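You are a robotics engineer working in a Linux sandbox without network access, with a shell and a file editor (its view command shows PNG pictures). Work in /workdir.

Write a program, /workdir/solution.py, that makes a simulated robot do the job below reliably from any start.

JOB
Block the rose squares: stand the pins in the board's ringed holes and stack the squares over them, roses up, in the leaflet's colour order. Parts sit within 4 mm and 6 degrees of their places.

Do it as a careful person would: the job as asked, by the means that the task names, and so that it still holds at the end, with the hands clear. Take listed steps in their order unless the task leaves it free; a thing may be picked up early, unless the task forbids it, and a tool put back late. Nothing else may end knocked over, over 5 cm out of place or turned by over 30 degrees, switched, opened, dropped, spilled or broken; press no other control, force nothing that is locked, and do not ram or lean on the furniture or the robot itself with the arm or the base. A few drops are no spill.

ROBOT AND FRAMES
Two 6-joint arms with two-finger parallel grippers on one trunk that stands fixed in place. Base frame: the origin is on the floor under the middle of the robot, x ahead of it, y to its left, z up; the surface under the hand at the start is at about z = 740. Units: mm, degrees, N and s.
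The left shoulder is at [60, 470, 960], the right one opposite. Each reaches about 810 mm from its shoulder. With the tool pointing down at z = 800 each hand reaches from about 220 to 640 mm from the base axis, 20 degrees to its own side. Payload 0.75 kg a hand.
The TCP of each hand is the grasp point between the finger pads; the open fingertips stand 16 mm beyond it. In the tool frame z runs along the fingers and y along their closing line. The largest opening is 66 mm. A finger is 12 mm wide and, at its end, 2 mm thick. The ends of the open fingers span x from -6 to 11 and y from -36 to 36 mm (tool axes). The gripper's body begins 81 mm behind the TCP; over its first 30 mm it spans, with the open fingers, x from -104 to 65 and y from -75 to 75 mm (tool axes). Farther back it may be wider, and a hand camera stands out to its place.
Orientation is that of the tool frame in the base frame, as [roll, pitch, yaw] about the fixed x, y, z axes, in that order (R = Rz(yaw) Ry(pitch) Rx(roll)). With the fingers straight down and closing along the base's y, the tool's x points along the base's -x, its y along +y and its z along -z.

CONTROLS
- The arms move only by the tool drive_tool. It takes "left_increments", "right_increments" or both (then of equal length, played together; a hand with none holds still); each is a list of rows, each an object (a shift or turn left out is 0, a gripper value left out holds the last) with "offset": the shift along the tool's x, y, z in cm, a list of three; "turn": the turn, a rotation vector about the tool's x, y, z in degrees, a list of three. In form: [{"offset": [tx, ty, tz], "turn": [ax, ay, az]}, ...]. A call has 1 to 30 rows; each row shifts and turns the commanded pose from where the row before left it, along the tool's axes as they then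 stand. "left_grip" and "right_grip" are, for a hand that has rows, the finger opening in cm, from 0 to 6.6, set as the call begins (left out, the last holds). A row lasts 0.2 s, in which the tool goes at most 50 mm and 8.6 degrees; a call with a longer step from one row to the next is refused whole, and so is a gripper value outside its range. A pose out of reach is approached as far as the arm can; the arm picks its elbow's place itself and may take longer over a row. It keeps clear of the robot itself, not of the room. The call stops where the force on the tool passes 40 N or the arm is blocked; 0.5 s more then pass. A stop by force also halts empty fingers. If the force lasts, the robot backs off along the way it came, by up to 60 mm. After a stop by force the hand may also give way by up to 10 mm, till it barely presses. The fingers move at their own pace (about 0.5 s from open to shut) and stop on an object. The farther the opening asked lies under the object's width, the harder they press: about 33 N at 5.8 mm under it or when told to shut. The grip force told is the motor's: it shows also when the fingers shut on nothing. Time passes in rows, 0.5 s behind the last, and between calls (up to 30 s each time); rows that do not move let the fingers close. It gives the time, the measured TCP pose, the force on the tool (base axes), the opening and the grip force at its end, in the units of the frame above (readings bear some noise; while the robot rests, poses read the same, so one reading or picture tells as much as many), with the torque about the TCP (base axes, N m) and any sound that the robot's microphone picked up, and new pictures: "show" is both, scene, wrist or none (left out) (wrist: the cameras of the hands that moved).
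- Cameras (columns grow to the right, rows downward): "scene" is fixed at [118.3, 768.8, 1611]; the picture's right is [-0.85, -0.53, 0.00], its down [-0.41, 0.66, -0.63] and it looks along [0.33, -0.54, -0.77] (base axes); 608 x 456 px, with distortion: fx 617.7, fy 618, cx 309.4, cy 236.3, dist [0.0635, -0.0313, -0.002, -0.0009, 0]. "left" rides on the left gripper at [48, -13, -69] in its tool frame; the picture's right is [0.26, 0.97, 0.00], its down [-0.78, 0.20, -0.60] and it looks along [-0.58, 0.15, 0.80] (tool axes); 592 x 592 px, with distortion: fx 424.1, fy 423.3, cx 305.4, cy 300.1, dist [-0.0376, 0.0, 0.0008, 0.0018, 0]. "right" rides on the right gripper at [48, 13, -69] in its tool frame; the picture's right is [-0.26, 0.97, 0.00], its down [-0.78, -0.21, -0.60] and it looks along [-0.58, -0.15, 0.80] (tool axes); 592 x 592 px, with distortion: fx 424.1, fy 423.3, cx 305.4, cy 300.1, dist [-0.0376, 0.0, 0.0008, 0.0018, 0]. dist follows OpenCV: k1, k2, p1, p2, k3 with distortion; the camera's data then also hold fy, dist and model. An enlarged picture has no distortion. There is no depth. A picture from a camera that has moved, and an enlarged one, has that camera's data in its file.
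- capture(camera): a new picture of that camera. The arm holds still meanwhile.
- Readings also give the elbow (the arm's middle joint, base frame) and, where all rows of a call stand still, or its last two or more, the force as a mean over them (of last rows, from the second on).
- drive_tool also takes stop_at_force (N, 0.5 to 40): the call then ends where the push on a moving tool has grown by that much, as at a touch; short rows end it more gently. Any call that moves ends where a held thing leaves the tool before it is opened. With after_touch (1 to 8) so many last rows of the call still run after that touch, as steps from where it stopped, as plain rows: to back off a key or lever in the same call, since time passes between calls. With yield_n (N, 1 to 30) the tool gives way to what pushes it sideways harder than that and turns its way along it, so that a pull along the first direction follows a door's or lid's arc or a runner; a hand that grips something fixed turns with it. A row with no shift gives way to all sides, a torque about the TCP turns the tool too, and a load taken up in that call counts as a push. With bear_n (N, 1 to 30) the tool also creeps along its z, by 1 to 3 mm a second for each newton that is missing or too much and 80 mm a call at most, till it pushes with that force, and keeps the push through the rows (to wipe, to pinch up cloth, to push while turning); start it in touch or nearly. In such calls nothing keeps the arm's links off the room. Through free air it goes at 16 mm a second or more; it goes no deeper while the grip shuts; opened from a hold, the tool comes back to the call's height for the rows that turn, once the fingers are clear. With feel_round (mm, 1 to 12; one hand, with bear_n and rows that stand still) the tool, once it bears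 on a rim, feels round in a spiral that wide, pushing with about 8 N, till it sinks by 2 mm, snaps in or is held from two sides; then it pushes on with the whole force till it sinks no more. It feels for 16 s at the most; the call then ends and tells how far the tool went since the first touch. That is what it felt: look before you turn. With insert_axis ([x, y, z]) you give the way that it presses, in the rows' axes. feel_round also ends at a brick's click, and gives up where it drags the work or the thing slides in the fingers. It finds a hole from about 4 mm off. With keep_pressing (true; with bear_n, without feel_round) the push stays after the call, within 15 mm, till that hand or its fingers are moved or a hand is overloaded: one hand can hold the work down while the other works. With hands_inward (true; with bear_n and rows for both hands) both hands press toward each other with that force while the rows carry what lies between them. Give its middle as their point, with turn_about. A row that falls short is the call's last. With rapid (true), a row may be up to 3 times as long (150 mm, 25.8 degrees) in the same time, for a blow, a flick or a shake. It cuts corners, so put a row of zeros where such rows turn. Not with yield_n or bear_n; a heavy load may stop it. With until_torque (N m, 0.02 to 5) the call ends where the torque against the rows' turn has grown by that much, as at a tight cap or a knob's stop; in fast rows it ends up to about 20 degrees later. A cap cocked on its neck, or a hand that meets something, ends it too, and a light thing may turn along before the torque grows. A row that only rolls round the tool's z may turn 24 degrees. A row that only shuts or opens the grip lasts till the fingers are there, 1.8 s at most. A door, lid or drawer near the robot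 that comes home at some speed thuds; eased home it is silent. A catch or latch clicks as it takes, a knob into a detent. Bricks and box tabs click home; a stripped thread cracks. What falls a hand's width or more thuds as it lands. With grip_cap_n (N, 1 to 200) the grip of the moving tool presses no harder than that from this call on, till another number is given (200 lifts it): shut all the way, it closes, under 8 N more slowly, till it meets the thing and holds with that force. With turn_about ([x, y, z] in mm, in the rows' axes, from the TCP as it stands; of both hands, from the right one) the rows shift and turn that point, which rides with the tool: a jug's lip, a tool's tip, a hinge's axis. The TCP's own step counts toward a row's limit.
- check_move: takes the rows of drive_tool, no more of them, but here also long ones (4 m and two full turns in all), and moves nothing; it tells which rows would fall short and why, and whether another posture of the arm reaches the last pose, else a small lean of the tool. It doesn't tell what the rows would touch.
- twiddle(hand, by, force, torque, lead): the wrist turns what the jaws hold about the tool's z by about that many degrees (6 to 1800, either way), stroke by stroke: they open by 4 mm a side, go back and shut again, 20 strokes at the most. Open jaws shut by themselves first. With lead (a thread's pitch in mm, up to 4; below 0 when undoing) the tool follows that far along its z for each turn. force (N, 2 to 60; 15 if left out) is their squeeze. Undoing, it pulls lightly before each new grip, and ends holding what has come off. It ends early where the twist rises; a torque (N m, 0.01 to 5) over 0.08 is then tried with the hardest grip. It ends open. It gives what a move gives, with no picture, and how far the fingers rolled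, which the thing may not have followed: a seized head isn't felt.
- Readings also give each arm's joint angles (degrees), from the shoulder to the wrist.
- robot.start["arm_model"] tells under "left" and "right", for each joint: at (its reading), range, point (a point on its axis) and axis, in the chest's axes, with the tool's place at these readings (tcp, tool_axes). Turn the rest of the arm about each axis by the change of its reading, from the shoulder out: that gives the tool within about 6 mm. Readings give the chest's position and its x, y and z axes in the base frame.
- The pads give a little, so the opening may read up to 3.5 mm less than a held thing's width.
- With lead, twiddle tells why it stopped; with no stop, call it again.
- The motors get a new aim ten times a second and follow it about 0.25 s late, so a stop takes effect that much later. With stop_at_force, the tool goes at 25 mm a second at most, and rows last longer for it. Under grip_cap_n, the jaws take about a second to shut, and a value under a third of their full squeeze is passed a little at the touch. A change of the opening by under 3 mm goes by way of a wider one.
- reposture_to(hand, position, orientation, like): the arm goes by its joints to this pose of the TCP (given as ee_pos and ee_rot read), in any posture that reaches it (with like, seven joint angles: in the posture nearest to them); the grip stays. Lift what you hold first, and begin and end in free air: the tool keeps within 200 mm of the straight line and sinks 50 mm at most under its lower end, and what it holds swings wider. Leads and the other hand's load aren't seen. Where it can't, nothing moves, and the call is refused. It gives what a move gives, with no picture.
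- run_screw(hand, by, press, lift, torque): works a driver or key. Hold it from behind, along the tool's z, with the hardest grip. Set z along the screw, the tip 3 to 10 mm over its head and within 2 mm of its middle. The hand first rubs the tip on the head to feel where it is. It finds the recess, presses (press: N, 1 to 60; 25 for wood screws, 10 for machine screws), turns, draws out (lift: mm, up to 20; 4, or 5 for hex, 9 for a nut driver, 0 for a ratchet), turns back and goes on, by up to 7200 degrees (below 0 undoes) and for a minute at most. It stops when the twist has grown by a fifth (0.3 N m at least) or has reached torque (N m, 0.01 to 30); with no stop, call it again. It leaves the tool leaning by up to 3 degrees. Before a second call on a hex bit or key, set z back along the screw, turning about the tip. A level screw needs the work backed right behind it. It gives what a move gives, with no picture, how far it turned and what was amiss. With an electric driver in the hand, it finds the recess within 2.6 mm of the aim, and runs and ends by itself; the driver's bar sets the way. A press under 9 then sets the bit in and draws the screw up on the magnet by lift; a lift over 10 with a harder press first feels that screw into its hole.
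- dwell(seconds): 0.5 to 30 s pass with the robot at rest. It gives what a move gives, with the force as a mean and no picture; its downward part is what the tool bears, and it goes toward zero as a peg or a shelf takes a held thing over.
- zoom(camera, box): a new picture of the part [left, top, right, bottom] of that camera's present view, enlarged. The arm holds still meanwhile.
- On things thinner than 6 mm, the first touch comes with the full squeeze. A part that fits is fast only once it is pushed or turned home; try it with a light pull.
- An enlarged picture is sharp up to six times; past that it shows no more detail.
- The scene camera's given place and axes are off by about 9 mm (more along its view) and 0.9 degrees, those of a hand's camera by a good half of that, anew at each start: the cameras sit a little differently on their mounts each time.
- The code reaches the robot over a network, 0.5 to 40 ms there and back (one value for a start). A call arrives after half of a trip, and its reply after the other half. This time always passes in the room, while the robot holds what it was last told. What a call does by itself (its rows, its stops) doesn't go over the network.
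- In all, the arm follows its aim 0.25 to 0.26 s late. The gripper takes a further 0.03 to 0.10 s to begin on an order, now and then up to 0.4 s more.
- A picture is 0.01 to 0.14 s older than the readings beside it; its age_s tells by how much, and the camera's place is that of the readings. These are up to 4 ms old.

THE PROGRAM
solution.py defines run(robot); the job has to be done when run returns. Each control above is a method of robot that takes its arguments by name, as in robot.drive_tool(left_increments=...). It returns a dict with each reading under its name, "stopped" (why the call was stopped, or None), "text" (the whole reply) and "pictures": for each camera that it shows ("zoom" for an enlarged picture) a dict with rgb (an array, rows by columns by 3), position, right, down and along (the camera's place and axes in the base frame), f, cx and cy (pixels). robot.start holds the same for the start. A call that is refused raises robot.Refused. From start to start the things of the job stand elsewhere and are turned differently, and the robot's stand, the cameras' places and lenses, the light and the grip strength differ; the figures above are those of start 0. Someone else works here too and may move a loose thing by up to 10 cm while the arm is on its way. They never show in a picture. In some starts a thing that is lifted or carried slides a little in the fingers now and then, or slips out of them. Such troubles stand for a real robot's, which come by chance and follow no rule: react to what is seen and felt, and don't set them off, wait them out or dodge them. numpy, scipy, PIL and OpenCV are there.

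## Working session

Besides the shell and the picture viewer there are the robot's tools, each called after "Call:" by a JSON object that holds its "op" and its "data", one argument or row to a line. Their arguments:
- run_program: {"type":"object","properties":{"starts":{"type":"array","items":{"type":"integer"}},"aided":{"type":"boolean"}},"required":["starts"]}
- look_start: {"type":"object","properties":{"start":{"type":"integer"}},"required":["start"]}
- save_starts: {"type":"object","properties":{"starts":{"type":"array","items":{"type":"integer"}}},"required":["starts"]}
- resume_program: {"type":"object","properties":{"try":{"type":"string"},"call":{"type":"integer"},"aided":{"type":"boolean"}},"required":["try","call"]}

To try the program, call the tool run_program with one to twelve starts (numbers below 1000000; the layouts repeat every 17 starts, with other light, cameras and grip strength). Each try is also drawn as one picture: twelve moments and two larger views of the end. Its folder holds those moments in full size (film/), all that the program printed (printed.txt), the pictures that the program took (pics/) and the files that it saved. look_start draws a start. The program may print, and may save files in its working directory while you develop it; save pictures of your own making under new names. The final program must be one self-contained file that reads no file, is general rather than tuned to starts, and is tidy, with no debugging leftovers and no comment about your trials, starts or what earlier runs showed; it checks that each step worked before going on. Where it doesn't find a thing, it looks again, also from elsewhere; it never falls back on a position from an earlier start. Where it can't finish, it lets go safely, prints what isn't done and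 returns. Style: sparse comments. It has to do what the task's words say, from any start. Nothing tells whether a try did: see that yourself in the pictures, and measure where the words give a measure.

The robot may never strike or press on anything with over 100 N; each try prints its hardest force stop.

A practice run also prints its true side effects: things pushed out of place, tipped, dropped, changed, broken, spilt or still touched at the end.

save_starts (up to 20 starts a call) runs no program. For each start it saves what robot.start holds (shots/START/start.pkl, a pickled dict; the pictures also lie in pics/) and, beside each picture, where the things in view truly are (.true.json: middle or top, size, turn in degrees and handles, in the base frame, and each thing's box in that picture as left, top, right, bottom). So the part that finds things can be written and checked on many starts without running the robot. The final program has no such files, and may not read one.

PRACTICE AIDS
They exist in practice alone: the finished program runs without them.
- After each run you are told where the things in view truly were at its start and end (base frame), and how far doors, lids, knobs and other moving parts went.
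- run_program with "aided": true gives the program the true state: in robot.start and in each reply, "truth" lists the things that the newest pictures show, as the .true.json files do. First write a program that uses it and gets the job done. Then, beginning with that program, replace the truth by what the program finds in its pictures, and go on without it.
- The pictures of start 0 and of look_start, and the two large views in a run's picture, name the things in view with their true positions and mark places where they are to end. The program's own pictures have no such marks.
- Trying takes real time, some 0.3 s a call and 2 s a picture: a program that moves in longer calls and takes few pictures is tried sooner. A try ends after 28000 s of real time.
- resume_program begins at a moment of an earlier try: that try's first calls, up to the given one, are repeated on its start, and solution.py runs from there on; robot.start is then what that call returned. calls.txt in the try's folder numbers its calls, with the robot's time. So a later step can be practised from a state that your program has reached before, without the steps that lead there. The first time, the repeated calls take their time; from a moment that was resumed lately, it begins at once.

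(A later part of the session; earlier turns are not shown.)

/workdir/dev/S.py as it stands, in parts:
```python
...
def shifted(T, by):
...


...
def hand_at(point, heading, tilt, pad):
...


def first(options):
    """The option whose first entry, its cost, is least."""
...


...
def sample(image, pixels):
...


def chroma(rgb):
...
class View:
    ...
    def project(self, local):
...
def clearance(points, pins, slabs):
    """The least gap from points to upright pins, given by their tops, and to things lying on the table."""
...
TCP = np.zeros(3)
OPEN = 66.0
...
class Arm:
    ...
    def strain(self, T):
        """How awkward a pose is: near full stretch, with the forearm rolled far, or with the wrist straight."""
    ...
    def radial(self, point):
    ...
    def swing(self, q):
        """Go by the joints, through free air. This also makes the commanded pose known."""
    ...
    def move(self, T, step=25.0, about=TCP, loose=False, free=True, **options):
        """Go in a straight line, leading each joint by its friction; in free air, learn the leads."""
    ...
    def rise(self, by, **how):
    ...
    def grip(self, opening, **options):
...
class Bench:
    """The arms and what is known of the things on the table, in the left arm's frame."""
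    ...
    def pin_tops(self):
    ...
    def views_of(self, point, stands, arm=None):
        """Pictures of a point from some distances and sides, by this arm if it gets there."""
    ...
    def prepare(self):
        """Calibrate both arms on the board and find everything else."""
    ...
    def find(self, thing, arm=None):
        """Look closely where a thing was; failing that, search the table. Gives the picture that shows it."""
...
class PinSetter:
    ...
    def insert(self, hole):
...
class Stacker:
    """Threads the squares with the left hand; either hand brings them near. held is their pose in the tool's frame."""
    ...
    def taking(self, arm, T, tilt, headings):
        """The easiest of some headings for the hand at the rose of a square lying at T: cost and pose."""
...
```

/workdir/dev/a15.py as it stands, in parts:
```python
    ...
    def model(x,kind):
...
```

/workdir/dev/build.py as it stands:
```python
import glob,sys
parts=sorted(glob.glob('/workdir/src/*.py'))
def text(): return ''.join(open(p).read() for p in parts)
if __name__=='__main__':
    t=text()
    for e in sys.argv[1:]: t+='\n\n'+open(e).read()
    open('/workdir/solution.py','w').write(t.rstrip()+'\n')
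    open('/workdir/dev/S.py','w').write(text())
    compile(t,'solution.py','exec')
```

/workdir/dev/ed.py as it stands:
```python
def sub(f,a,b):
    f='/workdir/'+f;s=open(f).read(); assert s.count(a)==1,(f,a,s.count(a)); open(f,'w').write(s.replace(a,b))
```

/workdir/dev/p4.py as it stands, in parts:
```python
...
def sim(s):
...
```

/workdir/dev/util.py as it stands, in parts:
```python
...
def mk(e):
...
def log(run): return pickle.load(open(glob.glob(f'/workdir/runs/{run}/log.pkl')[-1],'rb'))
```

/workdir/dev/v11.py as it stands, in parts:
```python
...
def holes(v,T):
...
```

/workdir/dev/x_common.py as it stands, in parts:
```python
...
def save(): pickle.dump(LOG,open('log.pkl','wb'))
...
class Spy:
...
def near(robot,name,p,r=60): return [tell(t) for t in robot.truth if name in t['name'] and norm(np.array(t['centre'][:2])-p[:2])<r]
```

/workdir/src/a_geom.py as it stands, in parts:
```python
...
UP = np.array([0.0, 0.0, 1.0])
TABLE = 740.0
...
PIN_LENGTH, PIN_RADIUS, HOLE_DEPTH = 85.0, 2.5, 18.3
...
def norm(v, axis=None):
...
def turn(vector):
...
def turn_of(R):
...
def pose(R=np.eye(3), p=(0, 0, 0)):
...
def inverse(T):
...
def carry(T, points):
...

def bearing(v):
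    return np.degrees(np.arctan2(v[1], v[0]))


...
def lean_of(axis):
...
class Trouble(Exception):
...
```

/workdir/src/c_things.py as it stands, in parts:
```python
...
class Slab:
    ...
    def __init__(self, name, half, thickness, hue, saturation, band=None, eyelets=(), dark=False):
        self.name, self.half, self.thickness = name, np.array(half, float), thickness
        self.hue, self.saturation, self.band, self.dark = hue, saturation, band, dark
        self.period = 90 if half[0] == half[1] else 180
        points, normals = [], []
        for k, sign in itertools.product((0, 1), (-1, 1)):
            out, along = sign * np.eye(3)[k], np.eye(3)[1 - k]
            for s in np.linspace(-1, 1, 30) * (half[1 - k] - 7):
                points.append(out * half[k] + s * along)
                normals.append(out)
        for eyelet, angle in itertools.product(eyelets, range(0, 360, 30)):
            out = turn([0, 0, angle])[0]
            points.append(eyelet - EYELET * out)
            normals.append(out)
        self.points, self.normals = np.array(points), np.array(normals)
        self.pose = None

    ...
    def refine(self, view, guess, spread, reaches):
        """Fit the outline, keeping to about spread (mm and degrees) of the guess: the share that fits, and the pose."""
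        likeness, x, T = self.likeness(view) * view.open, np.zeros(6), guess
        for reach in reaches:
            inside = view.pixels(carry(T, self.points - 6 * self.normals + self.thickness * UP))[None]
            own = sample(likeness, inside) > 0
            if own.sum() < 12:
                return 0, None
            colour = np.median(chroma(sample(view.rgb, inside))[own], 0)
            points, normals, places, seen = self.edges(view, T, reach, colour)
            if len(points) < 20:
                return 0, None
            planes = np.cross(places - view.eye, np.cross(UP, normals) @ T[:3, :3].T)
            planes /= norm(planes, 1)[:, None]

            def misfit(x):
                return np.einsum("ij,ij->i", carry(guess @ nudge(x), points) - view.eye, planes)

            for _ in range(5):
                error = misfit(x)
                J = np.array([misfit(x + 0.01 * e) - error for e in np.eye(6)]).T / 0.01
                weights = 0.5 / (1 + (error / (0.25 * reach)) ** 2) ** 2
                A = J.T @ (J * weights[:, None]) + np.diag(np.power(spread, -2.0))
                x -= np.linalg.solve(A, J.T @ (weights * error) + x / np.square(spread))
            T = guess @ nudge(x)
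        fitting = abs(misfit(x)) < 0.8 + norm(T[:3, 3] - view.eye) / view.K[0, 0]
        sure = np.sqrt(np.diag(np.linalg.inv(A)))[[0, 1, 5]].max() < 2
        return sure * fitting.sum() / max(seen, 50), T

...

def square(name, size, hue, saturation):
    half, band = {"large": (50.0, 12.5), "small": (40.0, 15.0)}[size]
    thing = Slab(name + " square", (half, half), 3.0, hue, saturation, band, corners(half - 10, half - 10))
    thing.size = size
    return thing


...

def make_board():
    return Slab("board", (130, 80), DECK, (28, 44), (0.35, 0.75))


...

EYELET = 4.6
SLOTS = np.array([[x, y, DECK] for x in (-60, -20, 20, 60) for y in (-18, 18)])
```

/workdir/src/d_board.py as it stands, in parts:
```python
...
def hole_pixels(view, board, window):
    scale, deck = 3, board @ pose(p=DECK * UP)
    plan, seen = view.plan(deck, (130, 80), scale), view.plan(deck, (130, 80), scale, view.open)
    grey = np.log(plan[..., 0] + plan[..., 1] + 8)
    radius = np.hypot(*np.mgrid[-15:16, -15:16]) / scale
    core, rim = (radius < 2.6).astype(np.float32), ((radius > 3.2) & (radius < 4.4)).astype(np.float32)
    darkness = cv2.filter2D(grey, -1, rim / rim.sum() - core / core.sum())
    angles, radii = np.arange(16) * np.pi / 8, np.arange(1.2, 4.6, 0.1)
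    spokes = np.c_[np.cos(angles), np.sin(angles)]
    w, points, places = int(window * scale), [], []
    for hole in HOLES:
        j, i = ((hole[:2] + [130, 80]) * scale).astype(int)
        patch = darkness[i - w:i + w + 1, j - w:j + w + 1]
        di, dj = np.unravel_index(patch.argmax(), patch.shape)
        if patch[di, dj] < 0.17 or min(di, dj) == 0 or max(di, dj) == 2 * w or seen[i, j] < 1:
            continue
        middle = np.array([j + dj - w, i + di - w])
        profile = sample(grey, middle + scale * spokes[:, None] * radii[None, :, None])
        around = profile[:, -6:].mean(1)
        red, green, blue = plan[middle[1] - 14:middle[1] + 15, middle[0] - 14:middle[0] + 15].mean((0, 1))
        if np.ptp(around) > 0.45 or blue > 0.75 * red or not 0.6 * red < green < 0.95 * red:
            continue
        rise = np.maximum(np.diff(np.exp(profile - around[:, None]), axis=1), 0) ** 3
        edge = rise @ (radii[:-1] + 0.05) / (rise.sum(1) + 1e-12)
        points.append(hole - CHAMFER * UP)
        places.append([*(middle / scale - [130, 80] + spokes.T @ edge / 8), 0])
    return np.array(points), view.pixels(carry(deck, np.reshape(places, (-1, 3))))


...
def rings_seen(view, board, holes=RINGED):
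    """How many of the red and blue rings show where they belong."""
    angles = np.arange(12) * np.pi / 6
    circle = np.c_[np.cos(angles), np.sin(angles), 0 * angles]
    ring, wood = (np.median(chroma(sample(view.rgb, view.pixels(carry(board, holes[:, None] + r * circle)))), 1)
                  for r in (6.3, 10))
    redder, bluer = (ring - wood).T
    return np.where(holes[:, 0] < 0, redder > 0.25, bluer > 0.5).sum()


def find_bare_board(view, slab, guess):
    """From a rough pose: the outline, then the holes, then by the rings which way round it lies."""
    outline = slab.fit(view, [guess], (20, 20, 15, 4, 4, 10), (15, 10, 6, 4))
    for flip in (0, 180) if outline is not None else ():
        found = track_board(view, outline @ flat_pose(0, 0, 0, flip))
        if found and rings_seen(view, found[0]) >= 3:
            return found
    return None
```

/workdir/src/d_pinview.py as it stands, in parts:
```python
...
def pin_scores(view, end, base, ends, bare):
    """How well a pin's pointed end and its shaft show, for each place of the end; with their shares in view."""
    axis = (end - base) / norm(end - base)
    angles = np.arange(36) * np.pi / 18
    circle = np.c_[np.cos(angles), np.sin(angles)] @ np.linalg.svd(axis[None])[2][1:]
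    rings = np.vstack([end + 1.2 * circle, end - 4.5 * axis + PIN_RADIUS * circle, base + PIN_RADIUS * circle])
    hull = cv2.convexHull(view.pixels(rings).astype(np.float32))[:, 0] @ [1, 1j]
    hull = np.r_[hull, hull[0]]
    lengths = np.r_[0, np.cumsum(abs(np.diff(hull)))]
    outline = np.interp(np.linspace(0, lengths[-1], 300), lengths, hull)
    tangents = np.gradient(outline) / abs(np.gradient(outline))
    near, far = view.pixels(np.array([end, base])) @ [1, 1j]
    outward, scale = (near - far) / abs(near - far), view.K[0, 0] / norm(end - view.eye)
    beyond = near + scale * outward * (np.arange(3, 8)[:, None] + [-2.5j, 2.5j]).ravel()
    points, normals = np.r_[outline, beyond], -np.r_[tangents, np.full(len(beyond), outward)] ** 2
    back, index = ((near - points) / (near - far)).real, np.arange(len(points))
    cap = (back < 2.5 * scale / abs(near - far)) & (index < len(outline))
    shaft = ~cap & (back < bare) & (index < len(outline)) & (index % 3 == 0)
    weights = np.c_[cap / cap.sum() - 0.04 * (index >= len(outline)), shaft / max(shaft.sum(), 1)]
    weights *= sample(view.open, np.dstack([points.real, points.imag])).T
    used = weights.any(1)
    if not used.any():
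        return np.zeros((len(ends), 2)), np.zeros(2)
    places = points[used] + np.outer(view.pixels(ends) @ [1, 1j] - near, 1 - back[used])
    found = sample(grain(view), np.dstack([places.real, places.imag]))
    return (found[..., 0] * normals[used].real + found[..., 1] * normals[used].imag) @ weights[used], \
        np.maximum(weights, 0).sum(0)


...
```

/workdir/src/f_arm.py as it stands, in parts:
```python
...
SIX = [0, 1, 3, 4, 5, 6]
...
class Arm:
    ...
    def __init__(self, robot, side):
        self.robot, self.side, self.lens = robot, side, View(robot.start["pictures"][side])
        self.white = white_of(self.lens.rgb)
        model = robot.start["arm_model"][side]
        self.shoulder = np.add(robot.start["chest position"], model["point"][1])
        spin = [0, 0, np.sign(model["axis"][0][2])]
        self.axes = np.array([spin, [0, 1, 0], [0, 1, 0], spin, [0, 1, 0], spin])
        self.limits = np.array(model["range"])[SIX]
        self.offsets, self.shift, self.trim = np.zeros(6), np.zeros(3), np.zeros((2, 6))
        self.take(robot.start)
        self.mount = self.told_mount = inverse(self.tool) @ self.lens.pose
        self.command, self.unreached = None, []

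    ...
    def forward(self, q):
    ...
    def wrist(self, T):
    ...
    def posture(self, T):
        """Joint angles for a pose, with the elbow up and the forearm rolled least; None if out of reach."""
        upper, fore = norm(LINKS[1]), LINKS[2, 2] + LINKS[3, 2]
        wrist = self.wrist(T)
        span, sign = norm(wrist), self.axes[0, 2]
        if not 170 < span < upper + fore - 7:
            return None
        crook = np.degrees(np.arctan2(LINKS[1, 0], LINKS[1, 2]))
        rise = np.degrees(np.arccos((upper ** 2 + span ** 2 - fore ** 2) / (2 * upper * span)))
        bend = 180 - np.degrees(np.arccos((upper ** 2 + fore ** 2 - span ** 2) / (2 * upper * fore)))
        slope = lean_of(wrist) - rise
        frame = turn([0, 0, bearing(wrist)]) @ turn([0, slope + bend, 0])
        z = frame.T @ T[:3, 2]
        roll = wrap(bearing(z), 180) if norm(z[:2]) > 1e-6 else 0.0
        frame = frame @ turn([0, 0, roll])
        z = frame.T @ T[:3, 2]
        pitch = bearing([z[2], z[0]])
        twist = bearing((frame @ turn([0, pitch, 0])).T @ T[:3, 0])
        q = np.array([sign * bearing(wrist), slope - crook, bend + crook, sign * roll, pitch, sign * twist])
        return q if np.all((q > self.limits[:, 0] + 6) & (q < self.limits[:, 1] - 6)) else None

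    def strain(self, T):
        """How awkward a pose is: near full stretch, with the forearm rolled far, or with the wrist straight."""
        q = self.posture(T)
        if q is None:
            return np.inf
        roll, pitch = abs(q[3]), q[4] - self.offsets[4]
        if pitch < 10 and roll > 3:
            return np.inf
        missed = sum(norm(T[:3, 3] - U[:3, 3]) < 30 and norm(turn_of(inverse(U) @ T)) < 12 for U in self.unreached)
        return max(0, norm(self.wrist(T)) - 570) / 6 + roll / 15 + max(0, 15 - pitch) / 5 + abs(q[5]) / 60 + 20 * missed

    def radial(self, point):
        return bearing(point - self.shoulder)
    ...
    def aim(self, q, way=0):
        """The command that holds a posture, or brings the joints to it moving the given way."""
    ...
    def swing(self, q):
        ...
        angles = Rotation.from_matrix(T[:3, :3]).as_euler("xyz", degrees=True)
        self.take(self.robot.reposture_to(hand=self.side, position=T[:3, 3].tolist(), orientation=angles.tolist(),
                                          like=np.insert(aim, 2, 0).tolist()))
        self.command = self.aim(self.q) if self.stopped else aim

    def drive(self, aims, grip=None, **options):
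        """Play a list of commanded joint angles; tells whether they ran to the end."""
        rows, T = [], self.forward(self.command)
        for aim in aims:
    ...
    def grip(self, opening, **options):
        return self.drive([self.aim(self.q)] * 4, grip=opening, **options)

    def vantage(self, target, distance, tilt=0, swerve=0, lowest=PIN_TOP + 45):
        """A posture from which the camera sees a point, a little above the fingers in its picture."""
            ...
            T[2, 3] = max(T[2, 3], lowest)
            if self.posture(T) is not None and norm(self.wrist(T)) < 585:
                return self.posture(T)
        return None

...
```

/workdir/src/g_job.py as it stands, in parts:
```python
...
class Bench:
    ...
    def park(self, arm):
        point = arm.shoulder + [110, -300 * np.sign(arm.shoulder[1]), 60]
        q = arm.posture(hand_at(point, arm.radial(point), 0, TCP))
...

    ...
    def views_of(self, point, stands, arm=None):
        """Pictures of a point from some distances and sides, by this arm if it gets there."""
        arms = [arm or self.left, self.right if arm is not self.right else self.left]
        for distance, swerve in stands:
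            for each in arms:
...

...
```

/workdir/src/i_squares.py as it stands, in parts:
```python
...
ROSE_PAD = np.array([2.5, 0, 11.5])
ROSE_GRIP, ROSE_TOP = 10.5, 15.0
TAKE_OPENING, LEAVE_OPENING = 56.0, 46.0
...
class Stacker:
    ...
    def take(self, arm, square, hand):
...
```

View /workdir/dev/t.png

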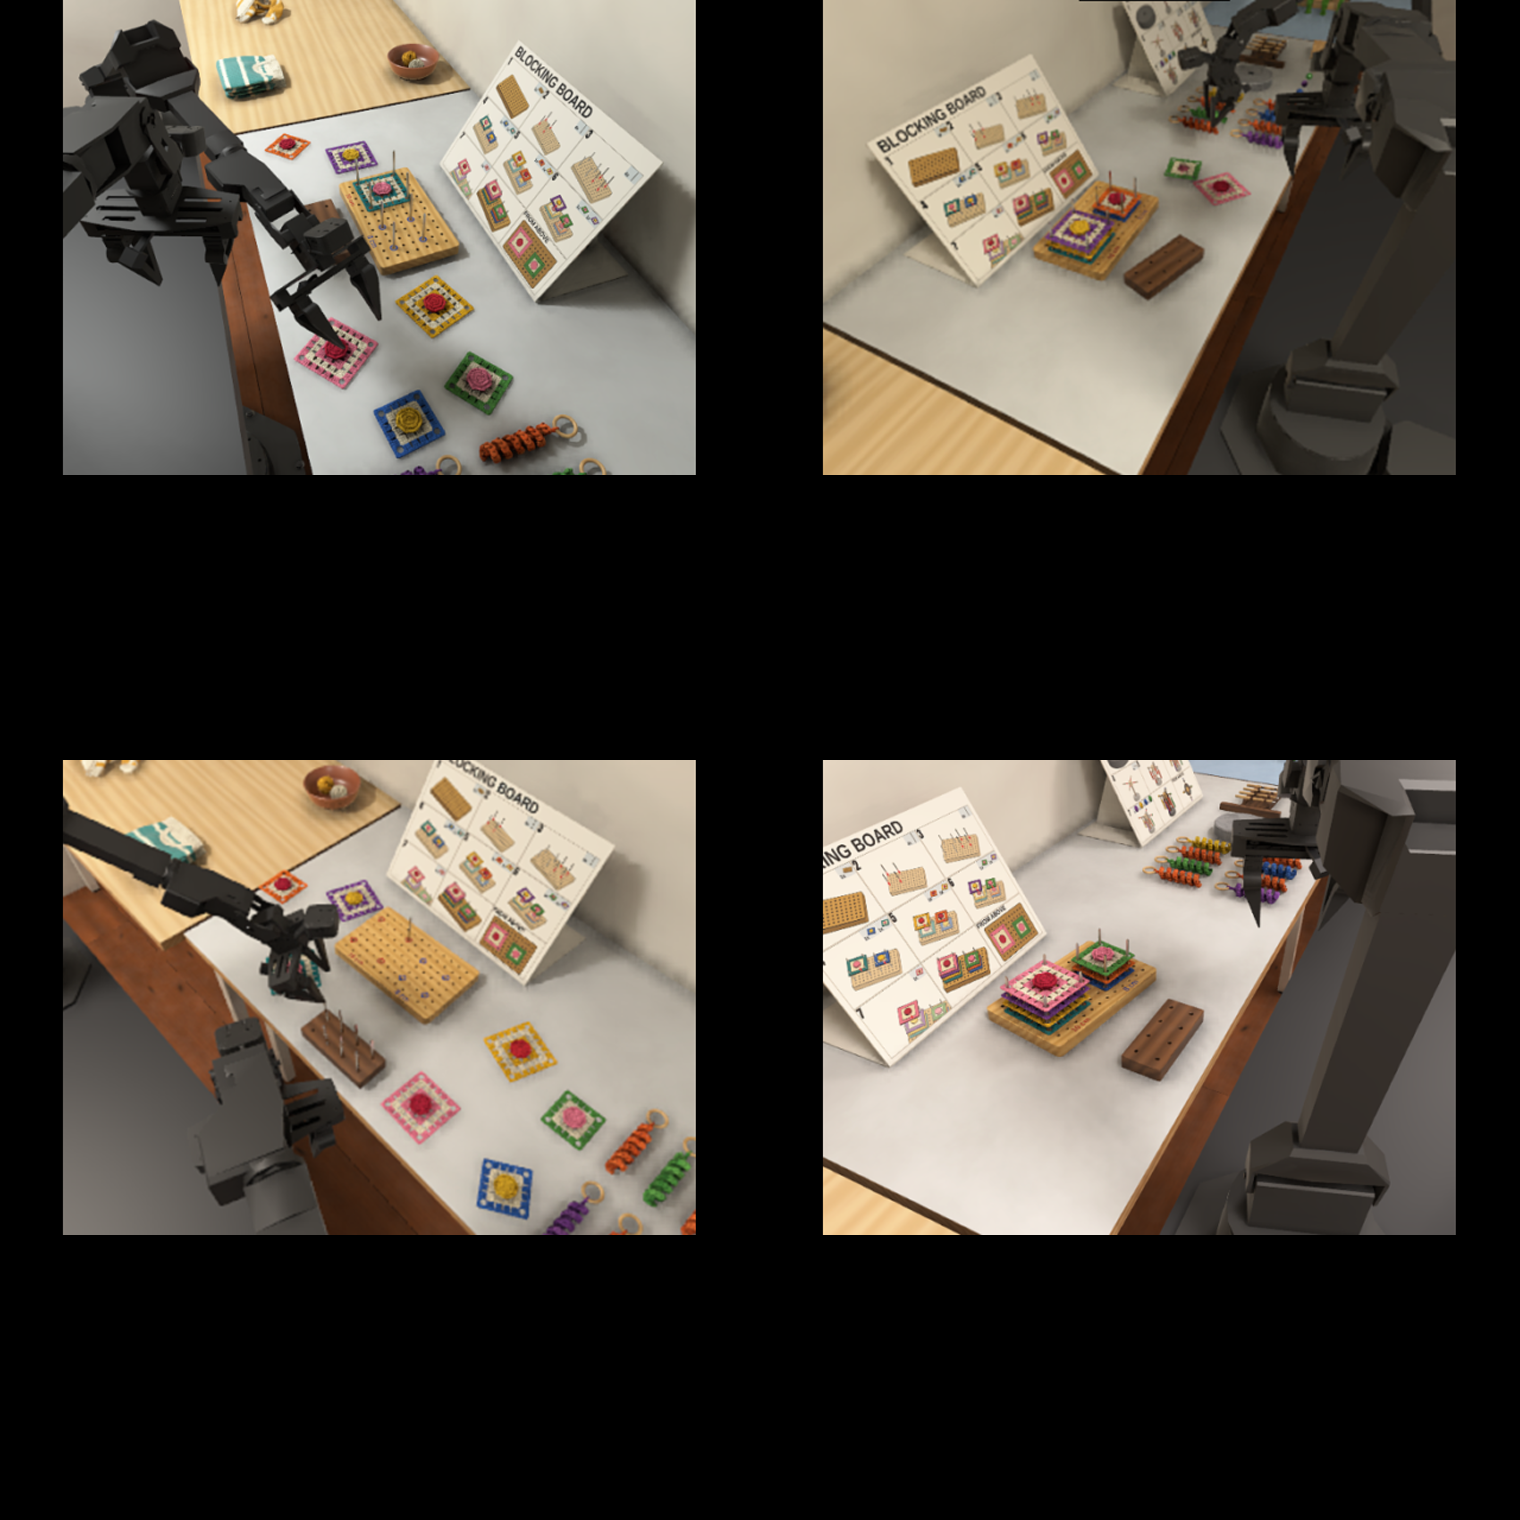

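```bash
cd /workdir; python3 - <<'E'
import sys; sys.path.insert(0,'dev')
from ed import sub
sub('src/a_geom.py','''def bearing(v):''','''def circle(count):
    angles = np.arange(count) * 2 * np.pi / count
    return np.c_[np.cos(angles), np.sin(angles), 0 * angles]


def corners(x, y):
    return np.array([[-x, -y, 0], [-x, y, 0], [x, -y, 0], [x, y, 0]], float)


def bearing(v):''')
sub('src/c_things.py','''        for eyelet, angle in itertools.product(eyelets, range(0, 360, 30)):
            out = turn([0, 0, angle])[0]
''','''        for eyelet, out in itertools.product(eyelets, circle(12)):
''')
sub('src/c_things.py','''        for reach in reaches:
            inside''','''        pixel = norm(T[:3, 3] - view.eye) / view.K[0, 0]
        for reach in np.maximum(reaches, 3.2 * pixel):
            inside''')
sub('src/c_things.py','''< 0.8 + norm(T[:3, 3] - view.eye) / view.K[0, 0]
        sure = np.sqrt(np.diag(np.linalg.inv(A)))[[0, 1, 5]].max() < 2''','''< 0.7 + 1.5 * pixel
        sure = np.sqrt(np.diag(np.linalg.inv(A)))[[0, 1, 5]].max() < 1.5 + 2.2 * pixel''')
s=open('src/c_things.py').read()
a=s.index('def square(name');b=s.index('def make_board')
s=s[:a].rstrip()+'''

    def face(self, view, T):
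        return 1


class Square(Slab):
    """Its pose is that of its cloth, with z towards the side that shows; it is upset if that is the back."""

    def __init__(self, colour, size, hue, saturation):
        half, band = {"large": (50.0, 12.5), "small": (40.0, 15.0)}[size]
        self.size, self.eyelets, self.upset = size, corners(half - 10, half - 10), False
        super().__init__(colour + " square", (half, half), 3.0, hue, saturation, band, self.eyelets)

    def face(self, view, T):
        """1 if a rose shows at this pose, -1 if just its back does, and 0 if neither."""
        pixels = view.pixels(carry(T, [3 * circle(24) + 5 * UP, 14.5 * circle(24) + 12 * UP]))
        (middle, rim), seen = chroma(sample(view.rgb, pixels)), sample(view.open, pixels) > 0.99
        rose = np.median(middle, 0)
        if seen.mean() < 0.8 or rose[0] < 0.15 or norm(rose) < 0.4:
            return 0
        return 1 if (norm(rim - rose, 1) < 0.35)[seen[1]].mean() > 0.7 else -1

    def body(self):
        rose = 18 * circle(12) + (-12 if self.upset else ROSE_TOP) * UP
        return carry(self.pose, np.vstack([self.points[:120], rose]))

    def lies_well(self):
        return not self.upset and lean_of(self.pose[:3, 2]) < 4 and self.pose[2, 3] < TABLE + 7


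def leaflet_order():
    return [Square("teal", "large", (165, 200), (0.25, 2)), Square("blue", "small", (205, 240), (0.3, 2)),
            Square("yellow", "large", (37, 58), (0.45, 2)), Square("orange", "small", (10, 30), (0.55, 2)),
            Square("purple", "large", (258, 298), (0.25, 2)), Square("green", "small", (90, 135), (0.25, 2)),
            Square("pink", "large", (325, 358), (0.22, 0.62))]


'''+s[b:]
s=s.replace('EYELET = 4.6\n','EYELET, ROSE_TOP = 4.6, 15.0\n')
open('src/c_things.py','w').write(s)
sub('src/i_squares.py','ROSE_GRIP, ROSE_TOP = 10.5, 15.0','ROSE_GRIP = 10.5')
sub('src/d_board.py','''    angles, radii = np.arange(16) * np.pi / 8, np.arange(1.2, 4.6, 0.1)
    spokes = np.c_[np.cos(angles), np.sin(angles)]
''','''    spokes, radii = circle(16)[:, :2], np.arange(1.2, 4.6, 0.1)
''')
s=open('src/d_board.py').read()
a=s.index('    angles = np.arange(12)');b=s.index('def find_bare_board')
s=s[:a]+'''    ring, wood = (view.pixels(carry(board, holes[:, None] + radius * circle(16))) for radius in (6.3, 10))
    redder, bluer = np.moveaxis(chroma(sample(view.rgb, ring)) - chroma(sample(view.rgb, wood)), -1, 0)
    seen = sample(view.open, wood) > 0.99
    shows = seen & np.where(holes[:, :1] < 0, redder > 0.25, bluer > 0.5)
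    return (shows.sum(1) >= np.maximum(0.4 * seen.sum(1), 2)).sum()


'''+s[b:]
open('src/d_board.py','w').write(s)
sub('src/d_pinview.py','''    angles = np.arange(36) * np.pi / 18
    circle = np.c_[np.cos(angles), np.sin(angles)] @ np.linalg.svd(axis[None])[2][1:]
    rings = np.vstack([end + 1.2 * circle, end - 4.5 * axis + PIN_RADIUS * circle, base + PIN_RADIUS * circle])''','''    ring = circle(36)[:, :2] @ np.linalg.svd(axis[None])[2][1:]
    rings = np.vstack([end + 1.2 * ring, end - 4.5 * axis + PIN_RADIUS * ring, base + PIN_RADIUS * ring])''')
sub('src/f_arm.py','''        self.limits = np.array(model["range"])[SIX]''','''        self.limits = np.array(model["range"])[SIX] + [[6, -6], [6, -1.5], [6, -6], [6, -6], [6, -6], [6, -6]]''')
sub('src/f_arm.py','''        return q if np.all((q > self.limits[:, 0] + 6) & (q < self.limits[:, 1] - 6)) else None''','''        return q if np.all((q - self.offsets > self.limits[:, 0]) & (q - self.offsets < self.limits[:, 1])) else None''')
sub('src/f_arm.py','''        return max(0, norm(self.wrist(T)) - 570) / 6 + roll''','''        stretch = max(0, (norm(self.wrist(T)) - 570) / 6, q[1] - self.offsets[1] - self.limits[1, 1] + 4)
        return stretch + roll''')
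sub('src/f_arm.py','''        self.command, self.unreached = None, []''','''        self.command, self.unreached, self.loaded = None, [], False''')
sub('src/f_arm.py','''        self.take(self.robot.reposture_to(hand=self.side, position=T[:3, 3].tolist(), orientation=angles.tolist(),
                                          like=np.insert(aim, 2, 0).tolist()))
''','''        try:
            self.take(self.robot.reposture_to(hand=self.side, position=T[:3, 3].tolist(), orientation=angles.tolist(),
                                              like=np.insert(aim, 2, 0).tolist()))
        except self.robot.Refused:
            self.unreached.append(self.forward(q))
            raise Trouble(f"the {self.side} arm found no way") from None
''')
sub('src/f_arm.py','''        return self.drive([self.aim(self.q)] * 4, grip=opening, **options)
''','''        self.drive([self.aim(self.q)] * 4, grip=opening, **options)
        self.loaded = opening == 0 and self.width > 0.6
''')
sub('src/f_arm.py','''            if self.posture(T) is not None and norm(self.wrist(T)) < 585:
                return self.posture(T)''','''            row = self.lens.project(carry(inverse(T @ self.mount), target))[1]
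            if self.posture(T) is not None and norm(self.wrist(T)) < 585 and row > 100 and not self.missed(T):
                return self.posture(T)''')
sub('src/f_arm.py','''        missed = sum(norm(T[:3, 3] - U[:3, 3]) < 30 and norm(turn_of(inverse(U) @ T)) < 12 for U in self.unreached)
''','')
sub('src/f_arm.py','''20 * missed

''','''20 * self.missed(T)

    def missed(self, T):
        return sum(norm(T[:3, 3] - U[:3, 3]) < 30 and norm(turn_of(inverse(U) @ T)) < 12 for U in self.unreached)

''')
sub('src/g_job.py','''arm.shoulder + [110, -300 * np.sign(arm.shoulder[1]), 60]''','''arm.shoulder + [260, 0, 70]''')
sub('src/g_job.py','''        arms = [arm or self.left, self.right if arm is not self.right else self.left]
''','''        arms = sorted((each for each in (self.left, self.right) if not each.loaded),
                      key=lambda each: (each is not arm, norm(point - each.shoulder) - 120 * (each is self.left)))
''')
E
cat > dev/t_face.py <<'E'
from util import *
import collections
names={s.name:s for s in leaflet_order()}
rows=collections.defaultdict(list)
for run in eval(sys.argv[1]):
    for i,e in enumerate(log(run)):
        fs=[f for f in e.get('fits',[]) if f[2] is not None and f[0] in names]
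        if not fs or e['width']<60: continue
        v=mk(e)
        for name,g,T,sup in fs:
            q=names[name];px=v.pixels(carry(T,[3*circle(24)+5*UP,14.5*circle(24)+12*UP]));m,r=chroma(sample(v.rgb,px));seen=sample(v.open,px)>.99;rose=np.median(m,0)
            f=q.face(v,T);sh=(norm(r-rose,1)<.35)[seen[1]].mean() if seen[1].any() else 0
            if f!=1 or sh<.85: print(run,i,name,f,rose,round(seen.mean(),2),round(sh,2),norm(v.eye-T[:3,3]).round())
            else: rows[name].append([*rose,sh])
for k,v in rows.items(): print(k,len(v),np.min(v,0),np.max(v,0))
E
python3 dev/build.py; python3 dev/t_face.py "['020_start8','020_start11','020_start10','020_start9','019_start0','019_start1','020_start6']"; python3 dev/p5.py "[6,15]"
```

```text
020_start8 13 blue square -1 [ 0.22 -1.2 ] 1.0 0.54 423.0
020_start8 13 pink square 1 [ 1.26 -0.31] 1.0 0.75 464.0
020_start8 17 purple square 1 [ 0.19 -1.21] 1.0 0.75 521.0
020_start8 91 blue square 1 [ 0.22 -1.26] 1.0 0.83 242.0
020_start8 92 yellow square 1 [ 1.31 -0.52] 0.85 0.76 416.0
020_start8 92 pink square 1 [ 1.27 -0.31] 1.0 0.83 324.0
020_start8 93 blue square 1 [ 0.22 -1.25] 1.0 0.71 221.0
020_start8 97 blue square 1 [ 0.21 -1.34] 1.0 0.83 217.0
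020_start8 107 pink square 1 [ 1.26 -0.29] 1.0 0.75 330.0
020_start8 108 yellow square 1 [ 1.27 -0.5 ] 1.0 0.83 222.0
020_start8 121 orange square 1 [ 1.28 -0.25] 1.0 0.83 218.0
020_start8 130 purple square -1 [ 0.19 -1.22] 1.0 0.5 217.0
020_start8 138 purple square -1 [ 0.23 -1.29] 1.0 0.67 214.0
020_start8 141 green square -1 [ 0.59 -0.12] 1.0 0.58 221.0
020_start8 145 green square -1 [ 0.61 -0.12] 1.0 0.38 231.0
020_start8 146 pink square 1 [ 1.28 -0.3 ] 1.0 0.79 327.0
020_start8 147 green square -1 [ 0.63 -0.15] 1.0 0.46 212.0
020_start8 150 green square -1 [ 0.6  -0.11] 1.0 0.42 229.0
020_start8 151 pink square 1 [ 1.26 -0.31] 1.0 0.79 328.0
020_start8 152 green square -1 [ 0.6  -0.15] 1.0 0.46 212.0
020_start8 155 green square -1 [ 0.61 -0.13] 1.0 0.42 227.0
020_start8 156 pink square 1 [ 1.25 -0.3 ] 1.0 0.71 328.0
020_start8 157 green square -1 [ 0.63 -0.15] 1.0 0.46 212.0
020_start11 13 blue square -1 [ 0.2  -1.19] 1.0 0.29 418.0
020_start11 13 pink square -1 [ 1.25 -0.27] 1.0 0.62 441.0
020_start11 14 purple square -1 [ 0.22 -1.22] 1.0 0.46 665.0
020_start11 20 orange square 0 [0. 0.] 0.12 0.5 402.0
020_start11 99 blue square 1 [ 0.2  -1.17] 1.0 0.75 245.0
020_start11 100 yellow square 1 [ 1.27 -0.47] 1.0 0.83 396.0
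020_start11 100 pink square 1 [ 1.29 -0.27] 1.0 0.79 323.0
020_start11 101 blue square -1 [ 0.2  -1.17] 1.0 0.5 225.0
020_start11 105 blue square -1 [ 0.21 -1.24] 1.0 0.58 219.0
020_start11 113 blue square -1 [ 0.21 -1.21] 1.0 0.67 216.0
020_start11 115 pink square 1 [ 1.31 -0.27] 1.0 0.75 325.0
020_start11 116 yellow square -1 [ 1.32 -0.49] 1.0 0.62 221.0
020_start11 142 orange square 0 [ 1.25 -0.26] 0.19 1.0 412.0
020_start11 152 purple square 1 [ 0.2  -1.22] 1.0 0.79 219.0
020_start11 160 purple square -1 [ 0.22 -1.26] 1.0 0.5 213.0
020_start11 169 green square 0 [ 0.57 -0.11] 0.58 1.0 490.0
020_start11 179 green square 0 [0. 0.] 0.0 0 313.0
020_start11 193 green square 0 [0. 0.] 0.0 0 454.0
020_start11 209 green square 0 [ 0.54 -0.11] 0.54 1.0 490.0
020_start11 219 green square 0 [0. 0.] 0.0 0 309.0
020_start11 233 green square 0 [0. 0.] 0.0 0 455.0
020_start11 250 green square 1 [ 0.56 -0.1 ] 1.0 0.83 222.0
020_start10 13 blue square 1 [ 0.23 -1.18] 1.0 0.71 426.0
020_start10 13 pink square 0 [ 0.72 -0.22] 0.15 0.0 493.0
020_start10 14 yellow square 0 [ 0.05 -0.04] 0.0 0 502.0
020_start10 17 orange square 0 [0. 0.] 0.15 0.0 482.0
020_start10 18 purple square 1 [ 0.23 -1.2 ] 1.0 0.75 601.0
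020_start10 98 blue square -1 [ 0.22 -1.13] 1.0 0.42 233.0
020_start10 102 blue square -1 [ 0.22 -1.19] 1.0 0.62 223.0
020_start10 113 yellow square 1 [ 1.25 -0.46] 1.0 0.83 237.0
020_start10 135 purple square -1 [ 0.22 -1.22] 1.0 0.67 220.0
020_start10 143 purple square 1 [ 0.23 -1.21] 1.0 0.75 215.0
020_start9 14 blue square -1 [ 0.22 -1.15] 1.0 0.29 410.0
020_start9 14 pink square 1 [ 1.29 -0.25] 1.0 0.75 448.0
020_start9 17 purple square -1 [ 0.21 -1.16] 1.0 0.5 418.0
020_start9 98 blue square 1 [ 0.22 -1.14] 1.0 0.79 236.0
020_start9 99 purple square -1 [ 0.23 -1.21] 1.0 0.67 398.0
020_start9 104 blue square 1 [ 0.22 -1.19] 1.0 0.79 235.0
020_start9 105 yellow square 0 [ 0.05 -0.02] 0.0 0 448.0
020_start9 105 green square 0 [0. 0.] 0.0 0 439.0
020_start9 106 blue square -1 [ 0.22 -1.2 ] 1.0 0.58 223.0
020_start9 110 blue square 1 [ 0.22 -1.17] 1.0 0.79 216.0
020_start9 118 blue square 1 [ 0.23 -1.24] 1.0 0.75 216.0
020_start9 120 green square 0 [0. 0.] 0.0 0 433.0
020_start9 143 purple square -1 [ 0.22 -1.19] 1.0 0.62 214.0
020_start9 151 purple square 1 [ 0.24 -1.24] 1.0 0.79 214.0
019_start0 13 blue square -1 [ 0.22 -1.18] 1.0 0.42 414.0
019_start0 13 yellow square 1 [ 1.31 -0.47] 1.0 0.79 516.0
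019_start0 13 pink square 0 [ 0.05 -0.04] 0.0 0 460.0
019_start0 16 purple square -1 [ 0.21 -1.22] 1.0 0.46 413.0
019_start0 18 orange square -1 [ 1.29 -0.27] 1.0 0.54 568.0
019_start0 87 blue square 1 [ 0.21 -1.18] 1.0 0.83 250.0
019_start0 88 purple square 0 [ 0.07 -0.1 ] 0.0 0 364.0
019_start0 94 yellow square 0 [ 0.09 -0.07] 0.0 0 398.0
019_start0 95 blue square -1 [ 0.22 -1.25] 1.0 0.67 220.0
019_start0 99 blue square 1 [ 0.21 -1.23] 1.0 0.75 235.0
019_start0 104 blue square 0 [ 0.04 -0.03] 0.21 0.0 245.0
019_start0 112 blue square 1 [ 0.22 -1.24] 1.0 0.83 215.0
019_start0 115 yellow square 1 [ 1.27 -0.47] 1.0 0.83 218.0
019_start0 137 purple square -1 [ 0.21 -1.25] 1.0 0.58 231.0
019_start0 145 purple square -1 [ 0.23 -1.23] 1.0 0.67 212.0
019_start1 13 blue square 1 [ 0.22 -1.19] 1.0 0.79 452.0
019_start1 13 pink square 0 [ 0.06 -0.09] 0.0 0 502.0
019_start1 16 purple square 0 [0. 0.] 0.0 0 486.0
019_start1 18 orange square -1 [ 1.27 -0.26] 1.0 0.67 531.0
019_start1 91 yellow square 1 [ 1.28 -0.5 ] 1.0 0.75 391.0
019_start1 92 blue square -1 [ 0.21 -1.22] 1.0 0.62 223.0
019_start1 96 blue square 1 [ 0.23 -1.25] 1.0 0.83 217.0
019_start1 123 purple square -1 [ 0.2  -1.18] 1.0 0.58 216.0
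019_start1 131 purple square 1 [ 0.22 -1.25] 1.0 0.71 212.0
020_start6 13 orange square 0 [0. 0.] 0.0 0 507.0
020_start6 13 pink square 1 [ 1.27 -0.28] 1.0 0.83 462.0
020_start6 14 yellow square -1 [ 1.25 -0.48] 1.0 0.58 552.0
020_start6 16 purple square -1 [ 0.21 -1.21] 1.0 0.62 467.0
yellow square 22 [ 1.25 -0.55  0.88] [ 1.37 -0.45  1.  ]
green square 39 [ 0.56 -0.16  0.88] [ 0.64 -0.09  1.  ]
teal square 19 [ 0.56 -0.14  0.96] [ 0.61 -0.09  1.  ]
orange square 16 [ 1.24 -0.29  0.88] [ 1.36 -0.25  1.  ]
blue square 8 [ 0.21 -1.3   0.88] [ 0.25 -1.19  1.  ]
pink square 20 [ 1.27 -0.3   0.88] [ 1.38 -0.25  1.  ]
 6 701 t40 c1 p31 w570| 663 t32 c0 p39 w557| 634 t24 c0 p47 w555| 592 t20 c0 p46 w527| 755 t60 c22 p7 w580| 718 t48 c0 p19 w566| 710 t44 c1 p25 w568| 670 t36 c0 p32 w551| 0s
15 715 t44 c2 p27 w573| 693 t40 c0 p29 w562| 641 t28 c0 p41 w548| 615 t20 c0 p51 w550| 747 t52 c3 p20 w586| 720 t48 c0 p20 w568| 695 t40 c0 p29 w564| 666 t32 c0 p39 w559| 1s
```

```bash
cd /workdir; cat > dev/x9.py <<'E'
def toss(s,q,arm,roll,tilt,z=130):
    b=s.bench;b.find(q,arm);c,hand=s.taking(arm,q.pose,40,[arm.radial(q.pose[:3,3])])
    s.take(arm,q,hand);p=q.pose[:3,3]+z*UP
    T=hand_at(p+40*UP,arm.radial(p),tilt,TCP)@pose(turn([0,0,roll]));arm.swing(arm.posture(T));arm.move(shifted(T,-40*UP))
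    arm.grip(OPEN);s.load=None;arm.rise(60)
def run(robot):
    robot=SPY[0]=Spy(robot);b=B[0]=Bench(robot)
    try:
        b.prepare();s=Stacker(b)
        for q in b.squares:
            TAG[0]=q.name.split()[0];arm=b.left if q.pose[1,3]>100 else b.right
            try: toss(s,q,arm,160,70,85)
            except Trouble as t: print(t)
            for v in b.views_of(q.pose[:3,3],[(210,0),(330,25)],arm): pass
            print(TAG[0],near(robot,'square',q.pose[:3,3],100))
    finally: save()
E
cat > dev/x_spy.py <<'E'
E
python3 dev/build.py dev/x_common.py dev/x9.py
```

```text
(no output)
```

Call:
{"op": "run_program", "data": {
  "starts": [12],
  "aided": true
}}

```text
start 12: the program crashed; ended at 0 s after 0 calls; force stops 0; side effects: none; picture: runs/021_start12/film.png
truly, at the start (base frame, mm): blocking board middle [523.0, 161.0, 752.0], turned -91.0 degrees; blocking pin middle [302.0, 142.0, 789.0], turned -66.0 degrees; blocking pin middle [335.0, 157.0, 789.0], turned -66.0 degrees; blocking pin middle [318.0, 106.0, 789.0], turned -66.0 degrees; blocking pin middle [351.0, 121.0, 789.0], turned -66.0 degrees; large rose square middle [337.0, 348.0, 747.0], turned -87.0 degrees; large rose square middle [525.0, -58.0, 747.0], turned -104.0 degrees; large rose square middle [542.0, 410.0, 747.0], turned -102.0 degrees; large rose square middle [340.0, -110.0, 747.0], turned -143.0 degrees; blocking pin middle [335.0, 69.0, 789.0], turned -66.0 degrees; blocking pin middle [368.0, 84.0, 789.0], turned -66.0 degrees; blocking pin middle [351.0, 33.0, 789.0], turned -66.0 degrees; blocking pin middle [384.0, 48.0, 789.0], turned -66.0 degrees; small rose square middle [327.0, -248.0, 747.0], turned 177.0 degrees; small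 rose square middle [367.0, 500.0, 747.0], turned 101.0 degrees; small rose square middle [602.0, -200.0, 747.0], turned -136.0 degrees
truly, at the end (base frame, mm): blocking board middle [523.0, 161.0, 752.0], turned -91.0 degrees; blocking pin middle [302.0, 142.0, 789.0], turned -66.0 degrees; blocking pin middle [335.0, 157.0, 789.0], turned -66.0 degrees; blocking pin middle [318.0, 106.0, 789.0], turned -66.0 degrees; blocking pin middle [351.0, 121.0, 789.0], turned -66.0 degrees; large rose square middle [337.0, 348.0, 747.0], turned -87.0 degrees; large rose square middle [525.0, -58.0, 747.0], turned -104.0 degrees; large rose square middle [542.0, 410.0, 747.0], turned -102.0 degrees; large rose square middle [340.0, -110.0, 747.0], turned -143.0 degrees; blocking pin middle [335.0, 69.0, 789.0], turned -66.0 degrees; blocking pin middle [368.0, 84.0, 789.0], turned -66.0 degrees; blocking pin middle [351.0, 33.0, 789.0], turned -66.0 degrees; blocking pin middle [384.0, 48.0, 789.0], turned -66.0 degrees; small rose square middle [327.0, -248.0, 747.0], turned 177.0 degrees; small rose square middle [367.0, 500.0, 747.0], turned 101.0 degrees; small rose square middle [602.0, -200.0, 747.0], turned -136.0 degrees
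Traceback (most recent call last):
  File "solution.py", line 1495, in run
    robot=SPY[0]=Spy(robot);b=B[0]=Bench(robot)
          ^^^
NameError: name 'SPY' is not defined. Did you mean: 'Spy'?
```

```bash
cd /workdir; python3 - <<'E'
s=open('dev/x8.py').read();i=s.index('def run(robot)')
open('dev/x_common.py','a').write(s[:i]);open('dev/x8.py','w').write(s[i:])
E
rm dev/x_spy.py; python3 dev/build.py dev/x_common.py dev/x9.py
```

```text
(no output)
```

Call:
{"op": "run_program", "data": {
  "starts": [12],
  "aided": true
}}

```text
start 12: the program crashed; ended at 109 s after 91 calls; force stops 0; side effects: blocking teal is still touched; picture: runs/022_start12/film.png
truly, at the start (base frame, mm): blocking board middle [523.0, 161.0, 752.0], turned -91.0 degrees; blocking pin middle [302.0, 142.0, 789.0], turned -66.0 degrees; blocking pin middle [335.0, 157.0, 789.0], turned -66.0 degrees; blocking pin middle [318.0, 106.0, 789.0], turned -66.0 degrees; blocking pin middle [351.0, 121.0, 789.0], turned -66.0 degrees; large rose square middle [337.0, 348.0, 747.0], turned -87.0 degrees; large rose square middle [525.0, -58.0, 747.0], turned -104.0 degrees; large rose square middle [542.0, 410.0, 747.0], turned -102.0 degrees; large rose square middle [340.0, -110.0, 747.0], turned -143.0 degrees; blocking pin middle [335.0, 69.0, 789.0], turned -66.0 degrees; blocking pin middle [368.0, 84.0, 789.0], turned -66.0 degrees; blocking pin middle [351.0, 33.0, 789.0], turned -66.0 degrees; blocking pin middle [384.0, 48.0, 789.0], turned -66.0 degrees; small rose square middle [327.0, -248.0, 747.0], turned 177.0 degrees; small rose square middle [367.0, 500.0, 747.0], turned 101.0 degrees; small rose square middle [602.0, -200.0, 747.0],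 turned -136.0 degrees
truly, at the end (base frame, mm): blocking board middle [523.0, 161.0, 752.0], turned -91.0 degrees; blocking pin middle [318.0, 106.0, 789.0], turned -66.0 degrees; blocking pin middle [351.0, 121.0, 789.0], turned -66.0 degrees; large rose square middle [340.0, 346.0, 866.0], turned -87.0 degrees; large rose square middle [525.0, -58.0, 747.0], turned -104.0 degrees; large rose square middle [542.0, 410.0, 747.0], turned -102.0 degrees; large rose square middle [340.0, -110.0, 747.0], turned -143.0 degrees; blocking pin middle [335.0, 69.0, 789.0], turned -66.0 degrees; blocking pin middle [368.0, 84.0, 789.0], turned -66.0 degrees; blocking pin middle [351.0, 33.0, 789.0], turned -66.0 degrees; blocking pin middle [384.0, 48.0, 789.0], turned -66.0 degrees; small rose square middle [327.0, -248.0, 747.0], turned 177.0 degrees; small rose square middle [367.0, 500.0, 747.0], turned 101.0 degrees; small rose square middle [602.0, -200.0, 747.0], turned -136.0 degrees; mobile spiral middle [369.0, -464.0, 754.0], turned -90.0 degrees; pin block middle [344.0, 96.0, 752.0], turned -66.0 degrees
(slid 24 [ 0 -1  0] [1 4 2]) Traceback (most recent call last):
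  File "<frozen runpy>", line 203, in _run_module_as_main
  File "<frozen runpy>", line 88, in _run_code
  File "solution.py", line 1543, in run
    try: toss(s,q,arm,160,70,85)
         ~~~~^^^^^^^^^^^^^^^^^^^
  File "solution.py", line 1535, in toss
    T=hand_at(p+40*UP,arm.radial(p),tilt,TCP)@pose(turn([0,0,roll]));arm.swing(arm.posture(T));arm.move(shifted(T,-40*UP))
                                                                     ~~~~~~~~~^^^^^^^^^^^^^^^^
  File "solution.py", line 725, in swing
    aim = self.aim(q, np.sign(q - self.q) * (abs(q - self.q) > 0.3))
                              ~~^~~~~~~~
TypeError: unsupported operand type(s) for -: 'NoneType' and 'float'
```

```bash
cd /workdir; python3 - <<'E'
import sys; sys.path.insert(0,'dev')
from ed import sub
sub('dev/x9.py','''    T=hand_at(p+40*UP,arm.radial(p),tilt,TCP)@pose(turn([0,0,roll]));arm.swing(arm.posture(T));arm.move(shifted(T,-40*UP))
''','''    Ts=[hand_at(p,arm.radial(p)+sw,tilt,TCP)@pose(turn([0,0,r])) for sw in range(-90,91,15) for r in (roll,-roll)]
    T=first([(max(arm.strain(T),arm.strain(shifted(T,60*UP))),T) for T in Ts if clearance(carry(T,s.open_shells[arm.side]),b.pin_tops(),[b.board])>10 and carry(T,s.open_shells[arm.side])[:,2].min()>765])[1]
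    arm.rise(60);arm.swing(arm.posture(shifted(T,60*UP)));arm.move(T)
''')
sub('dev/x9.py','arm,160,70,85','arm,165,70,75')
E
python3 dev/build.py dev/x_common.py dev/x9.py; python3 - <<'E'
import sys; sys.path.insert(0,'/workdir/dev')
from p4 import *
b=sim(12);s=Stacker(b)
for q in b.squares:
  arm=b.left if q.pose[1,3]>100 else b.right;p=q.pose[:3,3]+75*UP
  Ts=[hand_at(p,arm.radial(p)+sw,70,TCP)@pose(turn([0,0,r])) for sw in range(-90,91,15) for r in (165,-165)]
  print(q.name,min(max(arm.strain(T),arm.strain(shifted(T,60*UP))) for T in Ts),carry(Ts[0],s.open_shells[arm.side])[:,2].min(),s.taking(arm,q.pose,40,[arm.radial(p)])[0])
E
```

```text
teal square 3.737210998349568 740.5415236849786 11.105259081279815
blue square 4.008011126142465 740.5415236849786 9.529376391599381
yellow square 6.045846273717128 740.5415236849786 1.3835544548830612
orange square 3.7747470076391845 740.5415236849786 10.882595446105233
purple square 4.731404345797382 740.5415236849786 5.491711267966236
green square 6.05611307797464 740.5415236849786 1.9180440038572901
pink square 4.575736720950035 740.5415236849786 6.318363558721568
```

```bash
cd /workdir; sed -i 's/arm,165,70,75/arm,165,70,108/' dev/x9.py; python3 dev/build.py dev/x_common.py dev/x9.py
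```

```text
(no output)
```

Call:
{"op": "run_program", "data": {
  "starts": [12],
  "aided": true
}}

```text
start 12: the program ran to its end; ended at 223 s after 182 calls; force stops 0; side effects: blocking blue on the floor; blocking yellow is still touched; blocking purple is still touched; picture: runs/023_start12/film.png
truly, at the start (base frame, mm): blocking board middle [523.0, 161.0, 752.0], turned -91.0 degrees; blocking pin middle [302.0, 142.0, 789.0], turned -66.0 degrees; blocking pin middle [335.0, 157.0, 789.0], turned -66.0 degrees; blocking pin middle [318.0, 106.0, 789.0], turned -66.0 degrees; blocking pin middle [351.0, 121.0, 789.0], turned -66.0 degrees; large rose square middle [337.0, 348.0, 747.0], turned -87.0 degrees; large rose square middle [525.0, -58.0, 747.0], turned -104.0 degrees; large rose square middle [542.0, 410.0, 747.0], turned -102.0 degrees; large rose square middle [340.0, -110.0, 747.0], turned -143.0 degrees; blocking pin middle [335.0, 69.0, 789.0], turned -66.0 degrees; blocking pin middle [368.0, 84.0, 789.0], turned -66.0 degrees; blocking pin middle [351.0, 33.0, 789.0], turned -66.0 degrees; blocking pin middle [384.0, 48.0, 789.0], turned -66.0 degrees; small rose square middle [327.0, -248.0, 747.0], turned 177.0 degrees; small rose square middle [367.0, 500.0, 747.0], turned 101.0 degrees; small rose square middle [602.0, -200.0, 747.0], turned -136.0 degrees
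truly, at the end (base frame, mm): blocking board middle [523.0, 161.0, 752.0], turned -91.0 degrees; blocking pin middle [302.0, 142.0, 789.0], turned -66.0 degrees; blocking pin middle [335.0, 157.0, 789.0], turned -66.0 degrees; blocking pin middle [318.0, 106.0, 789.0], turned -66.0 degrees; blocking pin middle [351.0, 121.0, 789.0], turned -66.0 degrees; large rose square middle [337.0, 363.0, 747.0], turned -35.0 degrees; large rose square middle [313.0, -464.0, 1020.0], turned -137.0 degrees; large rose square middle [544.0, 410.0, 748.0], turned -102.0 degrees; large rose square middle [340.0, -110.0, 747.0], turned -143.0 degrees; blocking pin middle [335.0, 69.0, 789.0], turned -66.0 degrees; blocking pin middle [368.0, 84.0, 789.0], turned -66.0 degrees; blocking pin middle [351.0, 33.0, 789.0], turned -66.0 degrees; blocking pin middle [384.0, 48.0, 789.0], turned -66.0 degrees; small rose square middle [359.0, 583.0, 747.0], turned 23.0 degrees; small rose square middle [602.0, -200.0, 747.0], turned -136.0 degrees; mobile spiral middle [369.0, -464.0, 754.0], turned -90.0 degrees
teal ['large ros [337, 363, 747] yaw -35.0 tilt 180 z [740.0, 755.0]']
blue []
the yellow square has turned in the fingers
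yellow []
orange ['small ros [359, 583, 747] yaw 23.0 tilt 0 z [740.0, 755.0]']
the purple square has turned in the fingers
purple ['large ros [544, 410, 748] yaw -102.0 tilt 0 z [740.0, 756.0]']
the green square was not found
green []
the pink square was not found
pink ['large ros [340, -110, 747] yaw -143.0 tilt 0 z [740.0, 755.0]']
```

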